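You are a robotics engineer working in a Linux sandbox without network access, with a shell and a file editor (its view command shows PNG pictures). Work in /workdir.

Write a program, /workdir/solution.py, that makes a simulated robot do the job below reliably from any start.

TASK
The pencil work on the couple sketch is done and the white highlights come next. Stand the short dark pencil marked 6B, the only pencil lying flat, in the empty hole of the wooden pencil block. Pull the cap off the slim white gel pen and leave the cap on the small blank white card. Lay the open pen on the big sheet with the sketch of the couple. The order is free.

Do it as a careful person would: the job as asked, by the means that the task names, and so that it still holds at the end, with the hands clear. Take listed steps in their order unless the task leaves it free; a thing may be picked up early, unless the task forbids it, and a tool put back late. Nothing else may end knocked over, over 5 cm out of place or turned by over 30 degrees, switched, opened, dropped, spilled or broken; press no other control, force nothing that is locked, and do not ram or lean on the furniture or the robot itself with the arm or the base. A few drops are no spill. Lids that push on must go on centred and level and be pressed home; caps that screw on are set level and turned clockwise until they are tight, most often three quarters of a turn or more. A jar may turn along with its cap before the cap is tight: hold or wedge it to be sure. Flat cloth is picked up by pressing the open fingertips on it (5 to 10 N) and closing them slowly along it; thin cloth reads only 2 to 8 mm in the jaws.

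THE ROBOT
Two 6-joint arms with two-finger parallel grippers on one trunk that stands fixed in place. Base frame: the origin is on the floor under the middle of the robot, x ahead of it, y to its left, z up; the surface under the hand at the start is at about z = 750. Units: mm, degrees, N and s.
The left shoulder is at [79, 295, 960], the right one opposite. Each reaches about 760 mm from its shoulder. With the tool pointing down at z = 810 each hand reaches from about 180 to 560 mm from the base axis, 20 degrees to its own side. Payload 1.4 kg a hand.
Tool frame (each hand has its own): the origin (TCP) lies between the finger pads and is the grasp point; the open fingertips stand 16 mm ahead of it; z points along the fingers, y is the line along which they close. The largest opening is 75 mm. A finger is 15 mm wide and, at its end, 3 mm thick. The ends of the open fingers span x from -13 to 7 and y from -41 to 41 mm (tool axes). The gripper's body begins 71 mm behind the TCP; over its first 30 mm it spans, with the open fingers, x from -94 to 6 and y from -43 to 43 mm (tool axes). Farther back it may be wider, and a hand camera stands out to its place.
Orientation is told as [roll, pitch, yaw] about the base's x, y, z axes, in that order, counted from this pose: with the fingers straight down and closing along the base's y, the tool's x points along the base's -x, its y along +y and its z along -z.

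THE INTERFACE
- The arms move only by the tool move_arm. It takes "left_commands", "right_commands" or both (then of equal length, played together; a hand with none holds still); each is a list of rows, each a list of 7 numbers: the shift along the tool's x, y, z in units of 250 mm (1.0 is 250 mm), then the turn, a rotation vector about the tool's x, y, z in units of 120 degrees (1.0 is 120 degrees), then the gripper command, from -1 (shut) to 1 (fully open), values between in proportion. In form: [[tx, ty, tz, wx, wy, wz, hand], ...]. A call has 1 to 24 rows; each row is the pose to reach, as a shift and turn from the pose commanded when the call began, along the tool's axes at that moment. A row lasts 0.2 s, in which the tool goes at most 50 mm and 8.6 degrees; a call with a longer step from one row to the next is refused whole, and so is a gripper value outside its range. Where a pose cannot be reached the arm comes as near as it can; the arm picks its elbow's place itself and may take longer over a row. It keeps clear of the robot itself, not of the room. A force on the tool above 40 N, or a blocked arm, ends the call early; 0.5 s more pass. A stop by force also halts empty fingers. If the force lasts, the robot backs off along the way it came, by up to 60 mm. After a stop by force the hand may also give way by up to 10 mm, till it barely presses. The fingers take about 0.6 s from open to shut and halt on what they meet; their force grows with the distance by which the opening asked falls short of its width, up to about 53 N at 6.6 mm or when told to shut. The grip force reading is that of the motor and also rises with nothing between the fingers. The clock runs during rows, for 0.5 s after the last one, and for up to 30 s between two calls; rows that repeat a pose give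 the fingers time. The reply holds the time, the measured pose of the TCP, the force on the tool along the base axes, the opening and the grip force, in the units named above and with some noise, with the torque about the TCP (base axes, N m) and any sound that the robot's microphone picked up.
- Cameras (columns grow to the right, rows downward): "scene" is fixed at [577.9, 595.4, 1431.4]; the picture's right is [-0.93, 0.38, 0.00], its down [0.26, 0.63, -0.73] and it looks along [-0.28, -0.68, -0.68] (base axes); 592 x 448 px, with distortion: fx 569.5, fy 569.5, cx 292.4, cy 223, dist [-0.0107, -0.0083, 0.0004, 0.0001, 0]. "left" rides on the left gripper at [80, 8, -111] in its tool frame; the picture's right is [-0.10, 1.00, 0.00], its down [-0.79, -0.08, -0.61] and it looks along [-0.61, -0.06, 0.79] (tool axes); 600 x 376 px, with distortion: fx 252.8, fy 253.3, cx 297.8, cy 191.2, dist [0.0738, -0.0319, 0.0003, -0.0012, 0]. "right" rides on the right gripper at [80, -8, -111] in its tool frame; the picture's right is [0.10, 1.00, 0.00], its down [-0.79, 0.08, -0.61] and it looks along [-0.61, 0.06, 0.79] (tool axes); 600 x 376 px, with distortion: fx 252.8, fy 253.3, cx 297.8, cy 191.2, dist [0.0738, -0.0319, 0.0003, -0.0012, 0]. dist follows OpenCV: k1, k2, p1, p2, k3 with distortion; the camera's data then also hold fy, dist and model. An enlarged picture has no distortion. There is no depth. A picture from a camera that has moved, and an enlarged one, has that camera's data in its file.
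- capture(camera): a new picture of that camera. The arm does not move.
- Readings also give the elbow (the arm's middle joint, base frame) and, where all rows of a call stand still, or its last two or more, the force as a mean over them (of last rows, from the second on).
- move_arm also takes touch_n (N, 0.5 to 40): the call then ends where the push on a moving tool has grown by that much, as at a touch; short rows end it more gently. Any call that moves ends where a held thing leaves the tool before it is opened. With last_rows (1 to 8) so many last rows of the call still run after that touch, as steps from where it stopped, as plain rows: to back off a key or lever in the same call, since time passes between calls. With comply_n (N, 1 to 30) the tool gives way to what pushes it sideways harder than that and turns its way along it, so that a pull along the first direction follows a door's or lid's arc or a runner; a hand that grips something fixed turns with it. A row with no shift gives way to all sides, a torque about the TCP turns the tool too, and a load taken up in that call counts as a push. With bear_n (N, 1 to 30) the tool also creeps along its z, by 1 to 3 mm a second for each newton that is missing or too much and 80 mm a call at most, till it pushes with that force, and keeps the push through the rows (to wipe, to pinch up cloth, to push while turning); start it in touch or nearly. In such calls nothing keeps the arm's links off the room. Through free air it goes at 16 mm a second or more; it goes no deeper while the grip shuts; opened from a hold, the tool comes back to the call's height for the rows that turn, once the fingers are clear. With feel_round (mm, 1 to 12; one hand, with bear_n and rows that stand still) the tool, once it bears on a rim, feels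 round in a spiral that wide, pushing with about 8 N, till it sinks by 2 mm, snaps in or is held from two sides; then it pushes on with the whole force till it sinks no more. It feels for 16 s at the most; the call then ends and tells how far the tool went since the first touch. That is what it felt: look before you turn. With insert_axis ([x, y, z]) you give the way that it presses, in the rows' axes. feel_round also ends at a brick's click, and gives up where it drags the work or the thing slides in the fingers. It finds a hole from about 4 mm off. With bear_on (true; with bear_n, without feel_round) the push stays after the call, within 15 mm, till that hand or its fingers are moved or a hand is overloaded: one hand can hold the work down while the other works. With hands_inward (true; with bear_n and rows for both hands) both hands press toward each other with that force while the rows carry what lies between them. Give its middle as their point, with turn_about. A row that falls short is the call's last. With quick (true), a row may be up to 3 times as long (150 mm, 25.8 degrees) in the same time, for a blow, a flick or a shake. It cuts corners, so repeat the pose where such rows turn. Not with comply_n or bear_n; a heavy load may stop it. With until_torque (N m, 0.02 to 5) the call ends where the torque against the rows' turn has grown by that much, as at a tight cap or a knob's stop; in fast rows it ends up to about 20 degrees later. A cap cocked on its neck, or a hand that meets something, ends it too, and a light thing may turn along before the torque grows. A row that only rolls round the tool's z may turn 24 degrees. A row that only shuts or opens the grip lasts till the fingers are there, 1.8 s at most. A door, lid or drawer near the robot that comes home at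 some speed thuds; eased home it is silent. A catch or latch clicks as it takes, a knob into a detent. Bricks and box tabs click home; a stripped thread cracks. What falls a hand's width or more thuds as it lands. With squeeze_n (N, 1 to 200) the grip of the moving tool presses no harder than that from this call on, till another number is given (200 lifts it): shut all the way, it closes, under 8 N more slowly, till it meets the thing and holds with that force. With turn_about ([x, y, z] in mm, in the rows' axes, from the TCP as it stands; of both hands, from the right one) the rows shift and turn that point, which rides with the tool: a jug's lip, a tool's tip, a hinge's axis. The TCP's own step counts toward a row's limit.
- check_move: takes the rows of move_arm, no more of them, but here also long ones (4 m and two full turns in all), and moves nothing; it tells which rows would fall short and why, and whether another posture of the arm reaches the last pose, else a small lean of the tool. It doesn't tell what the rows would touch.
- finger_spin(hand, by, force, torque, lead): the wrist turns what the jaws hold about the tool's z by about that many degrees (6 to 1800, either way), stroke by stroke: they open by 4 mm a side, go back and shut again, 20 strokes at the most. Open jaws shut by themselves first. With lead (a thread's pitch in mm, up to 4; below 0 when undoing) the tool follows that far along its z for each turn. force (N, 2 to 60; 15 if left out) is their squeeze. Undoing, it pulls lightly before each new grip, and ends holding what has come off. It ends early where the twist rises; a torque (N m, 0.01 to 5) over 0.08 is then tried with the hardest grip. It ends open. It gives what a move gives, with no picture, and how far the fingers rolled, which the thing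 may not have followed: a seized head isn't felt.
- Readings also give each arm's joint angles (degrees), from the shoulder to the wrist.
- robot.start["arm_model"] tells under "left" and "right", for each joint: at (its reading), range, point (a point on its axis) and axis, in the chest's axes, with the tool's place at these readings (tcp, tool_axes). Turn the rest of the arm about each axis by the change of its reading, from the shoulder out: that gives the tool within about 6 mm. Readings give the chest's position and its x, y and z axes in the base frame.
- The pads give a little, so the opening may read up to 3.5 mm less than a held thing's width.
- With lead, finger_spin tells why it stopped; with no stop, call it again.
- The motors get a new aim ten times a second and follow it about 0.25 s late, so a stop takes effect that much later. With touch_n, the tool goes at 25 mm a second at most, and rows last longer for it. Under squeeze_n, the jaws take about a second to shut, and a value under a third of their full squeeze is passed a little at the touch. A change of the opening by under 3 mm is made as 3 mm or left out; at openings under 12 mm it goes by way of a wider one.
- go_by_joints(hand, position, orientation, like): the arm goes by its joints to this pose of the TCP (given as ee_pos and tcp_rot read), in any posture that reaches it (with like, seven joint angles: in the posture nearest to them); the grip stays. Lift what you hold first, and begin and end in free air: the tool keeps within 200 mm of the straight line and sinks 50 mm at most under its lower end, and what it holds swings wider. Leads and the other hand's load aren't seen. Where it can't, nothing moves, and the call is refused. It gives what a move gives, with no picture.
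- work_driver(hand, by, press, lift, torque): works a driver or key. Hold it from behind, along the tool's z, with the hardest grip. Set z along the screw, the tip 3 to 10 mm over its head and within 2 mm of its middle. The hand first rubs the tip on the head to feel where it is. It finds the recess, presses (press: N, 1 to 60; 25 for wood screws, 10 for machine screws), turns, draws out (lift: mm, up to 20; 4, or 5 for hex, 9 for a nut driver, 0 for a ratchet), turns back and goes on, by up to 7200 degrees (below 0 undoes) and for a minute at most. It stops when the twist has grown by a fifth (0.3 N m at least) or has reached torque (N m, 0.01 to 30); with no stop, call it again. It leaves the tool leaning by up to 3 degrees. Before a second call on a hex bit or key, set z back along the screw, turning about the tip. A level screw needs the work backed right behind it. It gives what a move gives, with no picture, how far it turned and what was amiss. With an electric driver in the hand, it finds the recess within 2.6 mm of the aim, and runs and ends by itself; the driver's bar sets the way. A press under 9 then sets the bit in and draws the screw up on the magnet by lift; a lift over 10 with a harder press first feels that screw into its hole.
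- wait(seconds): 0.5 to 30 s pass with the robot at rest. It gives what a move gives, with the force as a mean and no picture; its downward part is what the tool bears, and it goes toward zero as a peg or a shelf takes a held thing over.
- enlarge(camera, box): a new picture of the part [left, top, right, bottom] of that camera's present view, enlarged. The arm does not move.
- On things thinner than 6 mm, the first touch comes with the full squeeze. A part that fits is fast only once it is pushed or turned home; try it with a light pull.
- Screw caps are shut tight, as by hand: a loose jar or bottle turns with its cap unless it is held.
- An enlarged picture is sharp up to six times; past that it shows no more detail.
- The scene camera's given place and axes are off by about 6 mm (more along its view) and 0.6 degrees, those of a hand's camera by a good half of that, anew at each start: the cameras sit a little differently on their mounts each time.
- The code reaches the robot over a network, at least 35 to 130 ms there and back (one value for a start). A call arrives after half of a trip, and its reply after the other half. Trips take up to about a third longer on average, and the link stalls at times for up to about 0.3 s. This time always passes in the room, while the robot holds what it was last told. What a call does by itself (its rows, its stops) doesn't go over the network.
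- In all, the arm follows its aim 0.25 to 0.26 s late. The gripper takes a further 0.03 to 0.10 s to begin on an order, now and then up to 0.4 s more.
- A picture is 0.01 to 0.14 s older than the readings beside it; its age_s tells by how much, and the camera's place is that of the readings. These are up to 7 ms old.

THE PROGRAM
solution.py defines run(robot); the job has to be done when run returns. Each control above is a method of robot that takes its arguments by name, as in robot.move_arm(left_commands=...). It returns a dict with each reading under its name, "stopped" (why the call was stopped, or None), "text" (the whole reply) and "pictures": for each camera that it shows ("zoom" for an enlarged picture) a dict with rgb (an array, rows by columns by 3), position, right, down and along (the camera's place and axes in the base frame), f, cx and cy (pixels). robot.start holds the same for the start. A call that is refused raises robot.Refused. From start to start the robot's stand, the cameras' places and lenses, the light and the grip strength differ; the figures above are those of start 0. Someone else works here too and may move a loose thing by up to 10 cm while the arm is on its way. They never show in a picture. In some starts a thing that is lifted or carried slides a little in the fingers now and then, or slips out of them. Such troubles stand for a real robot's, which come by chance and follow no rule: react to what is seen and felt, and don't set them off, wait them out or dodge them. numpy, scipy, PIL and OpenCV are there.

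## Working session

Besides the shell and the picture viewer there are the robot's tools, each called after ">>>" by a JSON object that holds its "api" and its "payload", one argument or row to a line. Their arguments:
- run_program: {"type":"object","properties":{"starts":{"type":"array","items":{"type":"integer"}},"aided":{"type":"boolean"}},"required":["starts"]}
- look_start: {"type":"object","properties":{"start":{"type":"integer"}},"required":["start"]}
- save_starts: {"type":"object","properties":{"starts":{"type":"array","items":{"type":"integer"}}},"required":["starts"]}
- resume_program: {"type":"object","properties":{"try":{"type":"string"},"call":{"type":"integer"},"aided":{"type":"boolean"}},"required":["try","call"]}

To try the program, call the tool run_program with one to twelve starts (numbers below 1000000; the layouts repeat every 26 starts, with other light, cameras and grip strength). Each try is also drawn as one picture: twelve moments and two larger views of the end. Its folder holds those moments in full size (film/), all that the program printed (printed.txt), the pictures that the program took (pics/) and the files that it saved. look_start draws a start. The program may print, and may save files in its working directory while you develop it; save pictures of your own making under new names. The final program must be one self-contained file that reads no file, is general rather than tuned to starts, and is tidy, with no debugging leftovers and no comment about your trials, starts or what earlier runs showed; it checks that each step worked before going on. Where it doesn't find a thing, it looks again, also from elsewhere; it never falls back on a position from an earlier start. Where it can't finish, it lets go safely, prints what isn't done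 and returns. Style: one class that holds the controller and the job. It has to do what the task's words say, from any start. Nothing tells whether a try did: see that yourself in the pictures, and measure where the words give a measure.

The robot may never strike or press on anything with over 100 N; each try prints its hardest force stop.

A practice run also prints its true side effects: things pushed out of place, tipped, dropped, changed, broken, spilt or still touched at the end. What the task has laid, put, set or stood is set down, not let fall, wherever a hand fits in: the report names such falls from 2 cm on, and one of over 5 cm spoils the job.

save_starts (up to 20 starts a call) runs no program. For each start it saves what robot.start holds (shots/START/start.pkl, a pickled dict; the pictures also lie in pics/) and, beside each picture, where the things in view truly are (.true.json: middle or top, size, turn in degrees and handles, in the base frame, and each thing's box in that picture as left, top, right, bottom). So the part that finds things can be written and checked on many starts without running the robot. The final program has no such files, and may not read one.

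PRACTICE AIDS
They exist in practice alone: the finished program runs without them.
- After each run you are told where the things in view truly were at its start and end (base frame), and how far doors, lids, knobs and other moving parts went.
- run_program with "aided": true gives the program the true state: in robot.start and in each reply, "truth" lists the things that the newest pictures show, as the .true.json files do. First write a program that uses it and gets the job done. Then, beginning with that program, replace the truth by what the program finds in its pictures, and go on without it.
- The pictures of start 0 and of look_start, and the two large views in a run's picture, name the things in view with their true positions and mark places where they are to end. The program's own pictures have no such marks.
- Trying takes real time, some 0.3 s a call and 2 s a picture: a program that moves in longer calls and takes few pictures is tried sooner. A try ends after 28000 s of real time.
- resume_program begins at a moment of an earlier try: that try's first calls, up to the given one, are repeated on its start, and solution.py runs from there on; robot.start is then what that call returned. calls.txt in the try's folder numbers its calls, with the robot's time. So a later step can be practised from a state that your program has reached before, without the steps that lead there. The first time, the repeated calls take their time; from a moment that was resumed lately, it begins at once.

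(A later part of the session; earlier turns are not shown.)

>>> {"api": "run_program", "payload": {
  "starts": [130,131,132,133,136,139,142,2417,30518,411222,650007,987654]
}}

```text
start 130: the program ran to its end; ended at 177 s after 141 calls; force stops 0; side effects: none; picture: runs/021_start130/film.png
truly, at the start (base frame, mm): drawing pencil middle [330.0, 50.0, 753.0], turned 0.0 degrees; hole 4 of the pencil block top [424.0, -100.0, 758.0], turned 0.0 degrees; gel pen middle [350.0, 200.0, 755.0], turned -90.0 degrees; sketch sheet middle [625.0, 108.0, 750.0], its own corners [[476.0, 212.0, 750.0], [477.0, 2.0, 750.0], [774.0, 3.0, 750.0], [773.0, 213.0, 750.0]], 100% lying open; drawing pencil middle [340.0, -100.0, 845.0], turned 11.0 degrees; pen cap middle [350.0, 143.0, 757.0], turned -90.0 degrees; drawing pencil middle [368.0, -100.0, 836.0], turned -7.0 degrees; drawing pencil middle [396.0, -100.0, 839.0], turned -12.0 degrees; drawing pencil middle [452.0, -100.0, 845.0], turned -1.0 degrees; pencil block middle [410.0, -100.0, 775.0], turned 0.0 degrees; drawing pencil middle [480.0, -100.0, 836.0], turned -1.0 degrees; small mount board middle [390.0, 380.0, 751.0], turned -90.0 degrees; blending brush middle [645.0, 265.0, 754.0], turned -179.0 degrees; blending stump middle [661.0, 254.0, 755.0], turned 180.0 degrees; block eraser middle [550.0, -175.0, 756.0], turned 10.0 degrees; paper slip middle [672.0, -5.0, 750.0], its own corners [[700.0, 1.0, 750.0], [643.0, 0.0, 750.0], [643.0, -10.0, 750.0], [700.0, -10.0, 750.0]], 100% lying open
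truly, at the end (base frame, mm): drawing pencil middle [424.0, -100.0, 816.0], turned -81.0 degrees; hole 4 of the pencil block top [424.0, -100.0, 758.0], turned 0.0 degrees; gel pen middle [581.0, 108.0, 755.0], turned -49.0 degrees; sketch sheet middle [622.0, 108.0, 750.0], its own corners [[473.0, 212.0, 750.0], [475.0, 2.0, 750.0], [772.0, 5.0, 750.0], [770.0, 215.0, 750.0]], 100% lying open; small mount board middle [389.0, 384.0, 751.0], turned -90.0 degrees; drawing pencil middle [340.0, -100.0, 845.0], turned 9.0 degrees; drawing pencil middle [368.0, -100.0, 836.0], turned 7.0 degrees; drawing pencil middle [396.0, -100.0, 839.0], turned 2.0 degrees; drawing pencil middle [452.0, -100.0, 845.0], turned 3.0 degrees; drawing pencil middle [480.0, -100.0, 836.0], turned 7.0 degrees; pencil block middle [410.0, -100.0, 775.0], turned 0.0 degrees; battery eraser middle [583.0, -244.0, 759.0], turned -6.0 degrees; sandpaper lead pointer middle [590.0, -325.0, 754.0], turned 3.0 degrees; block eraser middle [550.0, -175.0, 756.0], turned 10.0 degrees; eraser button middle [604.0, -247.0, 769.0], slid to -0.0 (shut 0.0, open 2.0); shavings tray middle [438.0, -652.0, 773.0], turned -90.0 degrees
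truly, parts that move: eraser button slides from 0 (shut) to 2 (open) mm: -0 at the start, -0 to -0 on the way, -0 at the end

start 131: the program ran to its end; ended at 201 s after 152 calls; force stops 0; side effects: none; picture: runs/021_start131/film.png
truly, at the start (base frame, mm): drawing pencil middle [280.0, 0.0, 753.0], turned 0.0 degrees; hole 4 of the pencil block top [374.0, -150.0, 758.0], turned 0.0 degrees; gel pen middle [300.0, 150.0, 755.0], turned -90.0 degrees; sketch sheet middle [575.0, 58.0, 750.0], its own corners [[426.0, 163.0, 750.0], [427.0, -47.0, 750.0], [724.0, -47.0, 750.0], [723.0, 163.0, 750.0]], 100% lying open; drawing pencil middle [290.0, -150.0, 845.0], turned 11.0 degrees; drawing pencil middle [346.0, -150.0, 839.0], turned -12.0 degrees; drawing pencil middle [318.0, -150.0, 836.0], turned -7.0 degrees; drawing pencil middle [402.0, -150.0, 845.0], turned -1.0 degrees; drawing pencil middle [430.0, -150.0, 836.0], turned -1.0 degrees; pencil block middle [360.0, -150.0, 775.0], turned 0.0 degrees; pen cap middle [300.0, 93.0, 757.0], turned -90.0 degrees; small mount board middle [340.0, 330.0, 751.0], turned -90.0 degrees; block eraser middle [500.0, -225.0, 756.0], turned 10.0 degrees; blending brush middle [595.0, 215.0, 754.0], turned -179.0 degrees; blending stump middle [611.0, 204.0, 755.0], turned 180.0 degrees; battery eraser middle [534.0, -294.0, 759.0], turned -6.0 degrees
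truly, at the end (base frame, mm): drawing pencil middle [375.0, -151.0, 816.0], turned -31.0 degrees; hole 4 of the pencil block top [374.0, -151.0, 758.0], turned 0.0 degrees; gel pen middle [575.0, 58.0, 755.0], turned -49.0 degrees; sketch sheet middle [575.0, 58.0, 750.0], its own corners [[426.0, 163.0, 750.0], [427.0, -47.0, 750.0], [724.0, -47.0, 750.0], [723.0, 163.0, 750.0]], 100% lying open; pen cap middle [335.0, 333.0, 759.0], turned 125.0 degrees; small mount board middle [340.0, 330.0, 751.0], turned -90.0 degrees; drawing pencil middle [290.0, -150.0, 845.0], turned -7.0 degrees; drawing pencil middle [318.0, -151.0, 836.0], turned 2.0 degrees; drawing pencil middle [346.0, -151.0, 839.0], turned 10.0 degrees; drawing pencil middle [402.0, -151.0, 845.0], turned 6.0 degrees; drawing pencil middle [430.0, -151.0, 836.0], turned 0.0 degrees; pencil block middle [360.0, -151.0, 775.0], turned 0.0 degrees; battery eraser middle [534.0, -294.0, 759.0], turned -6.0 degrees; block eraser middle [500.0, -225.0, 756.0], turned 10.0 degrees; eraser button middle [554.0, -296.0, 769.0], slid to -0.0 (shut 0.0, open 2.0); sandpaper lead pointer middle [540.0, -375.0, 754.0], turned 3.0 degrees
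truly, parts that move: eraser button slides from 0 (shut) to 2 (open) mm: -0 at the start, -0 to -0 on the way, -0 at the end; eraser nib turns from 0 (shut) to 360 (open) degrees: -0 at the start, -0 to -0 on the way, -0 at the end

start 132: the program ran to its end; ended at 235 s after 206 calls; force stops 0; side effects: none; picture: runs/021_start132/film.png
truly, at the start (base frame, mm): drawing pencil middle [330.0, -50.0, 753.0], turned 0.0 degrees; hole 4 of the pencil block top [424.0, -200.0, 758.0], turned 0.0 degrees; gel pen middle [350.0, 100.0, 755.0], turned -90.0 degrees; sketch sheet middle [625.0, 8.0, 750.0], its own corners [[476.0, 113.0, 750.0], [477.0, -97.0, 750.0], [774.0, -97.0, 750.0], [773.0, 113.0, 750.0]], 100% lying open; drawing pencil middle [396.0, -200.0, 839.0], turned -12.0 degrees; drawing pencil middle [340.0, -200.0, 845.0], turned 11.0 degrees; drawing pencil middle [368.0, -200.0, 836.0], turned -7.0 degrees; drawing pencil middle [452.0, -200.0, 845.0], turned -1.0 degrees; drawing pencil middle [480.0, -200.0, 836.0], turned -1.0 degrees; pencil block middle [410.0, -200.0, 775.0], turned 0.0 degrees; pen cap middle [350.0, 43.0, 757.0], turned -90.0 degrees; block eraser middle [550.0, -275.0, 756.0], turned 10.0 degrees; small mount board middle [390.0, 280.0, 751.0], turned -90.0 degrees; battery eraser middle [584.0, -344.0, 759.0], turned -6.0 degrees; eraser button middle [604.0, -346.0, 769.0], slid to -0.0 (shut 0.0, open 2.0); eraser nib middle [645.0, -351.0, 759.0], turned to -0.0 degrees (shut 0.0, open 360.0)
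truly, at the end (base frame, mm): drawing pencil middle [423.0, -199.0, 816.0], turned -44.0 degrees; hole 4 of the pencil block top [424.0, -200.0, 758.0], turned 0.0 degrees; gel pen middle [585.0, 8.0, 755.0], turned -48.0 degrees; sketch sheet middle [625.0, 8.0, 750.0], its own corners [[476.0, 113.0, 750.0], [477.0, -97.0, 750.0], [774.0, -97.0, 750.0], [773.0, 113.0, 750.0]], 100% lying open; drawing pencil middle [340.0, -200.0, 845.0], turned 0.0 degrees; drawing pencil middle [368.0, -200.0, 836.0], turned 14.0 degrees; drawing pencil middle [396.0, -200.0, 839.0], turned -2.0 degrees; pen cap middle [387.0, 273.0, 759.0], turned -132.0 degrees; drawing pencil middle [452.0, -200.0, 845.0], turned 3.0 degrees; small mount board middle [390.0, 280.0, 751.0], turned -90.0 degrees; drawing pencil middle [480.0, -200.0, 836.0], turned 4.0 degrees; pencil block middle [410.0, -200.0, 775.0], turned 0.0 degrees; block eraser middle [550.0, -275.0, 756.0], turned 10.0 degrees; battery eraser middle [584.0, -344.0, 759.0], turned -6.0 degrees; eraser button middle [604.0, -346.0, 769.0], slid to -0.0 (shut 0.0, open 2.0); sandpaper lead pointer middle [590.0, -425.0, 754.0], turned 3.0 degrees
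truly, parts that move: eraser button slides from 0 (shut) to 2 (open) mm: -0 at the start, -0 to -0 on the way, -0 at the end; eraser nib turns from 0 (shut) to 360 (open) degrees: -0 at the start, -0 to -0 on the way, -0 at the end

start 133: the program ran to its end; ended at 192 s after 144 calls; force stops 0; side effects: none; picture: runs/021_start133/film.png
truly, at the start (base frame, mm): drawing pencil middle [330.0, 50.0, 753.0], turned 0.0 degrees; hole 4 of the pencil block top [424.0, -100.0, 758.0], turned 0.0 degrees; gel pen middle [350.0, 200.0, 755.0], turned -90.0 degrees; sketch sheet middle [625.0, 108.0, 750.0], its own corners [[476.0, 212.0, 750.0], [477.0, 2.0, 750.0], [774.0, 3.0, 750.0], [773.0, 213.0, 750.0]], 100% lying open; drawing pencil middle [340.0, -100.0, 845.0], turned 11.0 degrees; drawing pencil middle [368.0, -100.0, 836.0], turned -7.0 degrees; drawing pencil middle [396.0, -100.0, 839.0], turned -12.0 degrees; drawing pencil middle [452.0, -100.0, 845.0], turned -1.0 degrees; pencil block middle [410.0, -100.0, 775.0], turned 0.0 degrees; pen cap middle [350.0, 143.0, 757.0], turned -90.0 degrees; drawing pencil middle [480.0, -100.0, 836.0], turned -1.0 degrees; small mount board middle [390.0, 380.0, 751.0], turned -90.0 degrees; block eraser middle [550.0, -175.0, 756.0], turned 10.0 degrees; battery eraser middle [583.0, -244.0, 759.0], turned -6.0 degrees; eraser button middle [604.0, -247.0, 769.0], slid to -0.0 (shut 0.0, open 2.0)
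truly, at the end (base frame, mm): drawing pencil middle [424.0, -101.0, 816.0], turned 149.0 degrees; hole 4 of the pencil block top [424.0, -101.0, 758.0], turned 0.0 degrees; gel pen middle [587.0, 107.0, 755.0], turned -64.0 degrees; sketch sheet middle [625.0, 108.0, 750.0], its own corners [[476.0, 212.0, 750.0], [477.0, 2.0, 750.0], [774.0, 3.0, 750.0], [773.0, 213.0, 750.0]], 100% lying open; small mount board middle [390.0, 380.0, 751.0], turned -90.0 degrees; drawing pencil middle [340.0, -100.0, 845.0], turned 1.0 degrees; drawing pencil middle [368.0, -101.0, 836.0], turned -2.0 degrees; drawing pencil middle [396.0, -101.0, 839.0], turned -1.0 degrees; drawing pencil middle [452.0, -101.0, 845.0], turned 10.0 degrees; drawing pencil middle [480.0, -101.0, 836.0], turned 14.0 degrees; pencil block middle [410.0, -101.0, 775.0], turned 0.0 degrees; battery eraser middle [583.0, -244.0, 759.0], turned -6.0 degrees; sandpaper lead pointer middle [590.0, -325.0, 754.0], turned 3.0 degrees; block eraser middle [550.0, -175.0, 756.0], turned 10.0 degrees; shavings tray middle [438.0, -652.0, 773.0], turned -90.0 degrees; eraser button middle [604.0, -247.0, 769.0], slid to -0.0 (shut 0.0, open 2.0)
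truly, parts that move: eraser button slides from 0 (shut) to 2 (open) mm: -0 at the start, -0 to -0 on the way, -0 at the end; eraser nib turns from 0 (shut) to 360 (open) degrees: -0 at the start, -0 to -0 on the way, -0 at the end

start 136: the program ran to its end; ended at 211 s after 155 calls; force stops 0; side effects: none; picture: runs/021_start136/film.png
truly, at the start (base frame, mm): drawing pencil middle [330.0, 50.0, 753.0], turned 0.0 degrees; hole 4 of the pencil block top [424.0, -100.0, 758.0], turned 0.0 degrees; gel pen middle [350.0, 200.0, 755.0], turned -90.0 degrees; sketch sheet middle [625.0, 108.0, 750.0], its own corners [[476.0, 212.0, 750.0], [477.0, 2.0, 750.0], [774.0, 3.0, 750.0], [773.0, 213.0, 750.0]], 100% lying open; drawing pencil middle [340.0, -100.0, 845.0], turned 11.0 degrees; drawing pencil middle [368.0, -100.0, 836.0], turned -7.0 degrees; drawing pencil middle [396.0, -100.0, 839.0], turned -12.0 degrees; drawing pencil middle [452.0, -100.0, 845.0], turned -1.0 degrees; pencil block middle [410.0, -100.0, 775.0], turned 0.0 degrees; drawing pencil middle [480.0, -100.0, 836.0], turned -1.0 degrees; pen cap middle [350.0, 143.0, 757.0], turned -90.0 degrees; small mount board middle [390.0, 380.0, 751.0], turned -90.0 degrees; block eraser middle [550.0, -175.0, 756.0], turned 10.0 degrees; battery eraser middle [583.0, -244.0, 759.0], turned -6.0 degrees; blending brush middle [645.0, 265.0, 754.0], turned -179.0 degrees; blending stump middle [661.0, 254.0, 755.0], turned 180.0 degrees
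truly, at the end (base frame, mm): drawing pencil middle [424.0, -101.0, 816.0], turned -34.0 degrees; hole 4 of the pencil block top [424.0, -100.0, 758.0], turned 0.0 degrees; gel pen middle [584.0, 107.0, 755.0], turned -70.0 degrees; sketch sheet middle [625.0, 108.0, 750.0], its own corners [[476.0, 212.0, 750.0], [477.0, 2.0, 750.0], [774.0, 3.0, 750.0], [773.0, 213.0, 750.0]], 100% lying open; pen cap middle [385.0, 375.0, 759.0], turned 109.0 degrees; small mount board middle [390.0, 380.0, 751.0], turned -90.0 degrees; drawing pencil middle [340.0, -100.0, 845.0], turned 8.0 degrees; drawing pencil middle [368.0, -100.0, 836.0], turned -4.0 degrees; drawing pencil middle [396.0, -100.0, 839.0], turned 13.0 degrees; drawing pencil middle [452.0, -100.0, 845.0], turned 1.0 degrees; drawing pencil middle [480.0, -100.0, 836.0], turned -3.0 degrees; pencil block middle [410.0, -100.0, 775.0], turned 0.0 degrees; battery eraser middle [583.0, -244.0, 759.0], turned -6.0 degrees; sandpaper lead pointer middle [590.0, -325.0, 754.0], turned 3.0 degrees; block eraser middle [550.0, -175.0, 756.0], turned 10.0 degrees; eraser button middle [604.0, -247.0, 769.0], slid to -0.0 (shut 0.0, open 2.0)
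truly, parts that move: eraser button slides from 0 (shut) to 2 (open) mm: -0 at the start, -0 to -0 on the way, -0 at the end

start 139: the program ran to its end; ended at 188 s after 144 calls; force stops 0; side effects: none; picture: runs/021_start139/film.png
truly, at the start (base frame, mm): drawing pencil middle [330.0, 50.0, 753.0], turned 0.0 degrees; hole 4 of the pencil block top [424.0, -100.0, 758.0], turned 0.0 degrees; gel pen middle [350.0, 200.0, 755.0], turned -90.0 degrees; sketch sheet middle [625.0, 108.0, 750.0], its own corners [[476.0, 213.0, 750.0], [477.0, 3.0, 750.0], [774.0, 3.0, 750.0], [773.0, 213.0, 750.0]], 100% lying open; drawing pencil middle [340.0, -100.0, 845.0], turned 11.0 degrees; drawing pencil middle [368.0, -100.0, 836.0], turned -7.0 degrees; drawing pencil middle [396.0, -100.0, 839.0], turned -12.0 degrees; drawing pencil middle [452.0, -100.0, 845.0], turned -1.0 degrees; pencil block middle [410.0, -100.0, 775.0], turned 0.0 degrees; drawing pencil middle [480.0, -100.0, 836.0], turned -1.0 degrees; pen cap middle [350.0, 143.0, 757.0], turned -90.0 degrees; small mount board middle [390.0, 380.0, 751.0], turned -90.0 degrees; block eraser middle [550.0, -175.0, 756.0], turned 10.0 degrees; battery eraser middle [584.0, -244.0, 759.0], turned -6.0 degrees; eraser button middle [604.0, -246.0, 769.0], slid to -0.0 (shut 0.0, open 2.0); blending brush middle [645.0, 265.0, 754.0], turned -179.0 degrees
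truly, at the end (base frame, mm): drawing pencil middle [424.0, -101.0, 816.0], turned -146.0 degrees; hole 4 of the pencil block top [424.0, -100.0, 758.0], turned 0.0 degrees; gel pen middle [583.0, 107.0, 755.0], turned -47.0 degrees; sketch sheet middle [625.0, 108.0, 750.0], its own corners [[476.0, 213.0, 750.0], [477.0, 3.0, 750.0], [774.0, 3.0, 750.0], [773.0, 213.0, 750.0]], 100% lying open; small mount board middle [390.0, 380.0, 751.0], turned -90.0 degrees; drawing pencil middle [340.0, -100.0, 845.0], turned -5.0 degrees; drawing pencil middle [368.0, -100.0, 836.0], turned 1.0 degrees; drawing pencil middle [396.0, -100.0, 839.0], turned 2.0 degrees; drawing pencil middle [452.0, -100.0, 845.0], turned 1.0 degrees; drawing pencil middle [480.0, -100.0, 836.0], turned 3.0 degrees; pencil block middle [410.0, -100.0, 775.0], turned 0.0 degrees; battery eraser middle [584.0, -244.0, 759.0], turned -6.0 degrees; shavings tray middle [438.0, -652.0, 773.0], turned -90.0 degrees; sandpaper lead pointer middle [590.0, -325.0, 754.0], turned 3.0 degrees; eraser button middle [604.0, -246.0, 769.0], slid to -0.0 (shut 0.0, open 2.0); block eraser middle [550.0, -175.0, 756.0], turned 10.0 degrees
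truly, parts that move: eraser button slides from 0 (shut) to 2 (open) mm: -0 at the start, -0 to -0 on the way, -0 at the end

start 142: the program ran to its end; ended at 250 s after 177 calls; force stops 0; side effects: none; picture: runs/021_start142/film.png
truly, at the start (base frame, mm): drawing pencil middle [330.0, 50.0, 753.0], turned 0.0 degrees; hole 4 of the pencil block top [424.0, -100.0, 758.0], turned 0.0 degrees; gel pen middle [350.0, 200.0, 755.0], turned -90.0 degrees; sketch sheet middle [625.0, 108.0, 750.0], its own corners [[476.0, 212.0, 750.0], [477.0, 2.0, 750.0], [774.0, 3.0, 750.0], [773.0, 213.0, 750.0]], 100% lying open; drawing pencil middle [340.0, -100.0, 845.0], turned 11.0 degrees; drawing pencil middle [368.0, -100.0, 836.0], turned -7.0 degrees; drawing pencil middle [396.0, -100.0, 839.0], turned -12.0 degrees; drawing pencil middle [452.0, -100.0, 845.0], turned -1.0 degrees; drawing pencil middle [480.0, -100.0, 836.0], turned -1.0 degrees; pencil block middle [410.0, -100.0, 775.0], turned 0.0 degrees; pen cap middle [350.0, 143.0, 757.0], turned -90.0 degrees; block eraser middle [550.0, -175.0, 756.0], turned 10.0 degrees; small mount board middle [390.0, 380.0, 751.0], turned -90.0 degrees; battery eraser middle [583.0, -244.0, 759.0], turned -6.0 degrees; eraser button middle [604.0, -247.0, 769.0], slid to -0.0 (shut 0.0, open 2.0); kneaded eraser middle [665.0, -170.0, 756.0]
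truly, at the end (base frame, mm): drawing pencil middle [425.0, -101.0, 816.0], turned -36.0 degrees; hole 4 of the pencil block top [424.0, -100.0, 758.0], turned 0.0 degrees; gel pen middle [584.0, 108.0, 755.0], turned -64.0 degrees; sketch sheet middle [624.0, 108.0, 750.0], its own corners [[475.0, 212.0, 750.0], [476.0, 2.0, 750.0], [773.0, 4.0, 750.0], [772.0, 214.0, 750.0]], 100% lying open; pen cap middle [385.0, 377.0, 759.0], turned -165.0 degrees; small mount board middle [390.0, 380.0, 751.0], turned -90.0 degrees; drawing pencil middle [340.0, -100.0, 845.0], turned -3.0 degrees; drawing pencil middle [368.0, -100.0, 836.0], turned 9.0 degrees; drawing pencil middle [396.0, -100.0, 839.0], turned 3.0 degrees; drawing pencil middle [452.0, -100.0, 845.0], turned 10.0 degrees; drawing pencil middle [480.0, -100.0, 836.0], turned 12.0 degrees; pencil block middle [410.0, -100.0, 775.0], turned 0.0 degrees; battery eraser middle [583.0, -244.0, 759.0], turned -6.0 degrees; sandpaper lead pointer middle [590.0, -325.0, 754.0], turned 3.0 degrees; shavings tray middle [438.0, -652.0, 773.0], turned -90.0 degrees; block eraser middle [550.0, -175.0, 756.0], turned 10.0 degrees
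truly, parts that move: eraser button slides from 0 (shut) to 2 (open) mm: -0 at the start, -0 to -0 on the way, -0 at the end

start 2417: the program ran to its end; ended at 194 s after 145 calls; force stops 0; side effects: none; picture: runs/021_start2417/film.png
truly, at the start (base frame, mm): drawing pencil middle [330.0, -50.0, 753.0], turned 0.0 degrees; hole 4 of the pencil block top [424.0, -200.0, 758.0], turned 0.0 degrees; gel pen middle [350.0, 100.0, 755.0], turned -90.0 degrees; sketch sheet middle [625.0, 8.0, 750.0], its own corners [[476.0, 112.0, 750.0], [477.0, -98.0, 750.0], [774.0, -97.0, 750.0], [773.0, 113.0, 750.0]], 100% lying open; drawing pencil middle [340.0, -200.0, 845.0], turned 11.0 degrees; drawing pencil middle [368.0, -200.0, 836.0], turned -7.0 degrees; drawing pencil middle [396.0, -200.0, 839.0], turned -12.0 degrees; drawing pencil middle [452.0, -200.0, 845.0], turned -1.0 degrees; drawing pencil middle [480.0, -200.0, 836.0], turned -1.0 degrees; pencil block middle [410.0, -200.0, 775.0], turned 0.0 degrees; pen cap middle [350.0, 43.0, 757.0], turned -90.0 degrees; small mount board middle [390.0, 280.0, 751.0], turned -90.0 degrees; block eraser middle [550.0, -275.0, 756.0], turned 10.0 degrees; blending brush middle [645.0, 165.0, 754.0], turned -179.0 degrees; blending stump middle [661.0, 154.0, 755.0], turned 180.0 degrees; battery eraser middle [583.0, -344.0, 759.0], turned -6.0 degrees
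truly, at the end (base frame, mm): drawing pencil middle [428.0, -197.0, 816.0], turned 0.0 degrees; hole 4 of the pencil block top [426.0, -199.0, 758.0], turned 0.0 degrees; gel pen middle [585.0, 7.0, 755.0], turned -80.0 degrees; sketch sheet middle [624.0, 8.0, 750.0], its own corners [[476.0, 113.0, 750.0], [476.0, -97.0, 750.0], [773.0, -97.0, 750.0], [773.0, 113.0, 750.0]], 100% lying open; drawing pencil middle [342.0, -198.0, 845.0], turned 4.0 degrees; drawing pencil middle [370.0, -198.0, 836.0], turned 2.0 degrees; drawing pencil middle [398.0, -198.0, 839.0], turned 4.0 degrees; drawing pencil middle [454.0, -199.0, 845.0], turned 7.0 degrees; pen cap middle [387.0, 279.0, 759.0], turned 178.0 degrees; small mount board middle [390.0, 280.0, 751.0], turned -90.0 degrees; drawing pencil middle [482.0, -199.0, 836.0], turned 0.0 degrees; pencil block middle [412.0, -198.0, 775.0], turned 0.0 degrees; block eraser middle [550.0, -275.0, 756.0], turned 10.0 degrees; battery eraser middle [583.0, -344.0, 759.0], turned -6.0 degrees; eraser button middle [604.0, -347.0, 769.0], slid to -0.0 (shut 0.0, open 2.0); sandpaper lead pointer middle [590.0, -425.0, 754.0], turned 3.0 degrees
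truly, parts that move: eraser button slides from 0 (shut) to 2 (open) mm: -0 at the start, -0 to -0 on the way, -0 at the end; eraser nib turns from 0 (shut) to 360 (open) degrees: -0 at the start, -0 to -0 on the way, -0 at the end

start 30518: the program ran to its end; ended at 190 s after 153 calls; force stops 0; side effects: none; picture: runs/021_start30518/film.png
truly, at the start (base frame, mm): drawing pencil middle [330.0, -50.0, 753.0], turned 0.0 degrees; hole 4 of the pencil block top [424.0, -200.0, 758.0], turned 0.0 degrees; gel pen middle [350.0, 100.0, 755.0], turned -90.0 degrees; sketch sheet middle [625.0, 8.0, 750.0], its own corners [[476.0, 113.0, 750.0], [477.0, -97.0, 750.0], [774.0, -97.0, 750.0], [773.0, 113.0, 750.0]], 100% lying open; drawing pencil middle [340.0, -200.0, 845.0], turned 11.0 degrees; drawing pencil middle [368.0, -200.0, 836.0], turned -7.0 degrees; drawing pencil middle [396.0, -200.0, 839.0], turned -12.0 degrees; drawing pencil middle [452.0, -200.0, 845.0], turned -1.0 degrees; drawing pencil middle [480.0, -200.0, 836.0], turned -1.0 degrees; pencil block middle [410.0, -200.0, 775.0], turned 0.0 degrees; pen cap middle [350.0, 43.0, 757.0], turned -90.0 degrees; small mount board middle [390.0, 280.0, 751.0], turned -90.0 degrees; block eraser middle [550.0, -275.0, 756.0], turned 10.0 degrees; battery eraser middle [584.0, -344.0, 759.0], turned -6.0 degrees; blue artificial flower bunch middle [697.0, -142.0, 784.0], turned -90.0 degrees; yellow artificial flower bunch middle [694.0, -130.0, 782.0], turned -90.0 degrees
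truly, at the end (base frame, mm): drawing pencil middle [424.0, -199.0, 816.0], turned -66.0 degrees; hole 4 of the pencil block top [425.0, -200.0, 758.0], turned 0.0 degrees; gel pen middle [587.0, 7.0, 755.0], turned -49.0 degrees; sketch sheet middle [625.0, 8.0, 750.0], its own corners [[476.0, 113.0, 750.0], [477.0, -97.0, 750.0], [774.0, -97.0, 750.0], [773.0, 113.0, 750.0]], 100% lying open; drawing pencil middle [341.0, -200.0, 845.0], turned -2.0 degrees; drawing pencil middle [369.0, -200.0, 836.0], turned 8.0 degrees; drawing pencil middle [397.0, -200.0, 839.0], turned 3.0 degrees; drawing pencil middle [453.0, -200.0, 845.0], turned -4.0 degrees; pen cap middle [388.0, 280.0, 759.0], turned -178.0 degrees; drawing pencil middle [481.0, -200.0, 836.0], turned 6.0 degrees; small mount board middle [390.0, 280.0, 751.0], turned -90.0 degrees; pencil block middle [411.0, -200.0, 775.0], turned 0.0 degrees; block eraser middle [550.0, -275.0, 756.0], turned 10.0 degrees; battery eraser middle [584.0, -344.0, 759.0], turned -6.0 degrees; sandpaper lead pointer middle [590.0, -425.0, 754.0], turned 3.0 degrees
truly, parts that move: eraser button slides from 0 (shut) to 2 (open) mm: -0 at the start, -0 to -0 on the way, -0 at the end

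start 411222: the program ran to its end; ended at 181 s after 140 calls; force stops 0; side effects: none; picture: runs/021_start411222/film.png
truly, at the start (base frame, mm): drawing pencil middle [330.0, 50.0, 753.0], turned 0.0 degrees; hole 4 of the pencil block top [424.0, -100.0, 758.0], turned 0.0 degrees; gel pen middle [350.0, 200.0, 755.0], turned -90.0 degrees; sketch sheet middle [625.0, 108.0, 750.0], its own corners [[476.0, 212.0, 750.0], [477.0, 2.0, 750.0], [774.0, 3.0, 750.0], [773.0, 213.0, 750.0]], 100% lying open; drawing pencil middle [340.0, -100.0, 845.0], turned 11.0 degrees; drawing pencil middle [368.0, -100.0, 836.0], turned -7.0 degrees; drawing pencil middle [396.0, -100.0, 839.0], turned -12.0 degrees; drawing pencil middle [452.0, -100.0, 845.0], turned -1.0 degrees; pen cap middle [350.0, 143.0, 757.0], turned -90.0 degrees; drawing pencil middle [480.0, -100.0, 836.0], turned -1.0 degrees; pencil block middle [410.0, -100.0, 775.0], turned 0.0 degrees; small mount board middle [390.0, 380.0, 751.0], turned -90.0 degrees; block eraser middle [550.0, -175.0, 756.0], turned 10.0 degrees; blending brush middle [645.0, 265.0, 754.0], turned -179.0 degrees; blending stump middle [661.0, 254.0, 755.0], turned 180.0 degrees; battery eraser middle [583.0, -244.0, 759.0], turned -6.0 degrees
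truly, at the end (base frame, mm): drawing pencil middle [425.0, -101.0, 816.0], turned -29.0 degrees; hole 4 of the pencil block top [424.0, -101.0, 758.0], turned 0.0 degrees; gel pen middle [583.0, 107.0, 755.0], turned -43.0 degrees; sketch sheet middle [625.0, 108.0, 750.0], its own corners [[476.0, 212.0, 750.0], [477.0, 2.0, 750.0], [774.0, 3.0, 750.0], [773.0, 213.0, 750.0]], 100% lying open; pen cap middle [385.0, 377.0, 759.0], turned -75.0 degrees; small mount board middle [390.0, 380.0, 751.0], turned -90.0 degrees; drawing pencil middle [340.0, -100.0, 845.0], turned 7.0 degrees; drawing pencil middle [368.0, -101.0, 836.0], turned 0.0 degrees; drawing pencil middle [396.0, -101.0, 839.0], turned 3.0 degrees; drawing pencil middle [452.0, -101.0, 845.0], turned 1.0 degrees; drawing pencil middle [480.0, -101.0, 836.0], turned 7.0 degrees; pencil block middle [410.0, -101.0, 775.0], turned 0.0 degrees; battery eraser middle [583.0, -244.0, 759.0], turned -6.0 degrees; sandpaper lead pointer middle [590.0, -325.0, 754.0], turned 3.0 degrees; block eraser middle [550.0, -175.0, 756.0], turned 10.0 degrees; eraser button middle [604.0, -247.0, 769.0], slid to -0.0 (shut 0.0, open 2.0)
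truly, parts that move: eraser button slides from 0 (shut) to 2 (open) mm: -0 at the start, -0 to -0 on the way, -0 at the end

start 650007: the program ran to its end; ended at 181 s after 144 calls; force stops 0; side effects: none; picture: runs/021_start650007/film.png
truly, at the start (base frame, mm): drawing pencil middle [280.0, 0.0, 753.0], turned 0.0 degrees; hole 4 of the pencil block top [374.0, -150.0, 758.0], turned 0.0 degrees; gel pen middle [300.0, 150.0, 755.0], turned -90.0 degrees; sketch sheet middle [575.0, 58.0, 750.0], its own corners [[426.0, 162.0, 750.0], [427.0, -48.0, 750.0], [724.0, -47.0, 750.0], [723.0, 163.0, 750.0]], 100% lying open; drawing pencil middle [290.0, -150.0, 845.0], turned 11.0 degrees; drawing pencil middle [318.0, -150.0, 836.0], turned -7.0 degrees; drawing pencil middle [346.0, -150.0, 839.0], turned -12.0 degrees; drawing pencil middle [402.0, -150.0, 845.0], turned -1.0 degrees; pen cap middle [300.0, 93.0, 757.0], turned -90.0 degrees; drawing pencil middle [430.0, -150.0, 836.0], turned -1.0 degrees; pencil block middle [360.0, -150.0, 775.0], turned 0.0 degrees; small mount board middle [340.0, 330.0, 751.0], turned -90.0 degrees; blending brush middle [595.0, 215.0, 754.0], turned -179.0 degrees; blending stump middle [611.0, 204.0, 755.0], turned 180.0 degrees; block eraser middle [500.0, -225.0, 756.0], turned 10.0 degrees; paper slip middle [622.0, -55.0, 750.0], its own corners [[650.0, -49.0, 750.0], [593.0, -50.0, 750.0], [593.0, -60.0, 750.0], [650.0, -60.0, 750.0]], 100% lying open
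truly, at the end (base frame, mm): drawing pencil middle [374.0, -150.0, 816.0], turned -30.0 degrees; hole 4 of the pencil block top [374.0, -150.0, 758.0], turned 0.0 degrees; gel pen middle [568.0, 56.0, 755.0], turned -34.0 degrees; sketch sheet middle [569.0, 56.0, 750.0], its own corners [[416.0, 155.0, 750.0], [425.0, -55.0, 750.0], [722.0, -42.0, 750.0], [713.0, 168.0, 750.0]], 100% lying open; pen cap middle [359.0, 352.0, 759.0], turned -154.0 degrees; small mount board middle [340.0, 330.0, 751.0], turned -90.0 degrees; drawing pencil middle [290.0, -150.0, 845.0], turned 3.0 degrees; drawing pencil middle [318.0, -150.0, 836.0], turned 3.0 degrees; drawing pencil middle [346.0, -150.0, 839.0], turned 5.0 degrees; drawing pencil middle [402.0, -150.0, 845.0], turned 6.0 degrees; drawing pencil middle [430.0, -150.0, 836.0], turned 7.0 degrees; pencil block middle [360.0, -150.0, 775.0], turned 0.0 degrees; battery eraser middle [533.0, -294.0, 759.0], turned -6.0 degrees; block eraser middle [500.0, -225.0, 756.0], turned 10.0 degrees; eraser button middle [554.0, -297.0, 769.0], slid to -0.0 (shut 0.0, open 2.0); sandpaper lead pointer middle [540.0, -375.0, 754.0], turned 3.0 degrees
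truly, parts that move: eraser button slides from 0 (shut) to 2 (open) mm: -0 at the start, -0 to -0 on the way, -0 at the end; eraser nib turns from 0 (shut) to 360 (open) degrees: -0 at the start, -0 to -0 on the way, -0 at the end

start 987654: the program ran to its end; ended at 185 s after 133 calls; force stops 0; side effects: none; picture: runs/021_start987654/film.png
truly, at the start (base frame, mm): drawing pencil middle [330.0, -50.0, 753.0], turned 0.0 degrees; hole 4 of the pencil block top [424.0, -200.0, 758.0], turned 0.0 degrees; gel pen middle [350.0, 100.0, 755.0], turned -90.0 degrees; sketch sheet middle [625.0, 8.0, 750.0], its own corners [[476.0, 112.0, 750.0], [477.0, -98.0, 750.0], [774.0, -97.0, 750.0], [773.0, 113.0, 750.0]], 100% lying open; drawing pencil middle [340.0, -200.0, 845.0], turned 11.0 degrees; drawing pencil middle [368.0, -200.0, 836.0], turned -7.0 degrees; drawing pencil middle [396.0, -200.0, 839.0], turned -12.0 degrees; drawing pencil middle [452.0, -200.0, 845.0], turned -1.0 degrees; drawing pencil middle [480.0, -200.0, 836.0], turned -1.0 degrees; pencil block middle [410.0, -200.0, 775.0], turned 0.0 degrees; pen cap middle [350.0, 43.0, 757.0], turned -90.0 degrees; small mount board middle [390.0, 280.0, 751.0], turned -90.0 degrees; block eraser middle [550.0, -275.0, 756.0], turned 10.0 degrees; battery eraser middle [583.0, -344.0, 759.0], turned -6.0 degrees; eraser button middle [604.0, -347.0, 769.0], slid to -0.0 (shut 0.0, open 2.0); kneaded eraser middle [665.0, -270.0, 756.0]
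truly, at the end (base frame, mm): drawing pencil middle [425.0, -197.0, 816.0], turned 150.0 degrees; hole 4 of the pencil block top [427.0, -198.0, 758.0], turned 0.0 degrees; gel pen middle [585.0, 8.0, 755.0], turned -75.0 degrees; sketch sheet middle [625.0, 8.0, 750.0], its own corners [[476.0, 112.0, 750.0], [477.0, -98.0, 750.0], [774.0, -97.0, 750.0], [773.0, 113.0, 750.0]], 100% lying open; drawing pencil middle [343.0, -198.0, 845.0], turned 8.0 degrees; drawing pencil middle [371.0, -198.0, 836.0], turned -3.0 degrees; drawing pencil middle [399.0, -198.0, 839.0], turned 9.0 degrees; pen cap middle [388.0, 278.0, 759.0], turned 180.0 degrees; drawing pencil middle [455.0, -198.0, 845.0], turned 4.0 degrees; small mount board middle [390.0, 280.0, 751.0], turned -90.0 degrees; drawing pencil middle [483.0, -199.0, 836.0], turned 5.0 degrees; pencil block middle [413.0, -198.0, 775.0], turned 0.0 degrees; block eraser middle [550.0, -275.0, 756.0], turned 10.0 degrees; battery eraser middle [583.0, -344.0, 759.0], turned -6.0 degrees; eraser button middle [604.0, -347.0, 769.0], slid to -0.0 (shut 0.0, open 2.0); sandpaper lead pointer middle [590.0, -425.0, 754.0], turned 3.0 degrees
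truly, parts that move: eraser button slides from 0 (shut) to 2 (open) mm: -0 at the start, -0 to -0 on the way, -0 at the end; eraser nib turns from 0 (shut) to 360 (open) degrees: -0 at the start, -0 to -0 on the way, -0 at the end
```

```bash
cd /workdir && md5sum solution.py && for s in 130 133 139; do echo == $s; ls runs/021_start$s; ls runs/021_start$s/pics | grep png | tail -14; done; cat dev/mont.py
```

```text
6a41cee40b085d29271be90df99d2aee  solution.py
== 130
calls.txt
film
film.png
pics
printed.txt
solution.py
082_left.png
083_right.png
087_left.png
088_right.png
124_left.png
133_left.png
135_left.png
138_left.png
141_left.png
152_left.png
160_left.png
161_left.png
162_right.png
165_left.png
== 133
calls.txt
film
film.png
pics
printed.txt
solution.py
085_left.png
086_right.png
091_left.png
092_right.png
125_left.png
133_left.png
135_left.png
138_left.png
144_left.png
159_left.png
165_left.png
166_left.png
167_right.png
170_left.png
== 139
calls.txt
film
film.png
pics
printed.txt
solution.py
088_left.png
089_right.png
094_left.png
095_right.png
128_left.png
137_left.png
139_left.png
143_left.png
146_left.png
157_left.png
164_left.png
165_left.png
166_right.png
169_left.png
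import sys,cv2,numpy as np
def mont(files,cols,out,scale=1.0,labels=None):
    ims=[cv2.imread(f) if isinstance(f,str) else f for f in files]
    h=max(i.shape[0] for i in ims); w=max(i.shape[1] for i in ims)
    rows=(len(ims)+cols-1)//cols
    M=np.zeros((rows*h,cols*w,3),np.uint8)
    for k,i in enumerate(ims):
        i=i.copy()
        lab=labels[k] if labels else (files[k][-28:] if isinstance(files[k],str) else str(k))
        cv2.putText(i,str(lab),(3,16),0,0.55,(0,255,0),1)
        M[k//cols*h:k//cols*h+i.shape[0],k%cols*w:k%cols*w+i.shape[1]]=i
    if scale!=1: M=cv2.resize(M,None,fx=scale,fy=scale,interpolation=cv2.INTER_AREA)
    cv2.imwrite(out,M)
if __name__=='__main__':
    mont(sys.argv[4:],int(sys.argv[2]),sys.argv[1],float(sys.argv[3]))
```

```bash
cd /workdir && python3 dev/mont.py /tmp/m.png 3 1.0 runs/021_start130/pics/{160_left,161_left,165_left}.png runs/021_start133/pics/{165_left,166_left,170_left}.png runs/021_start139/pics/{164_left,165_left,169_left}.png
```

```text
(no output)
```

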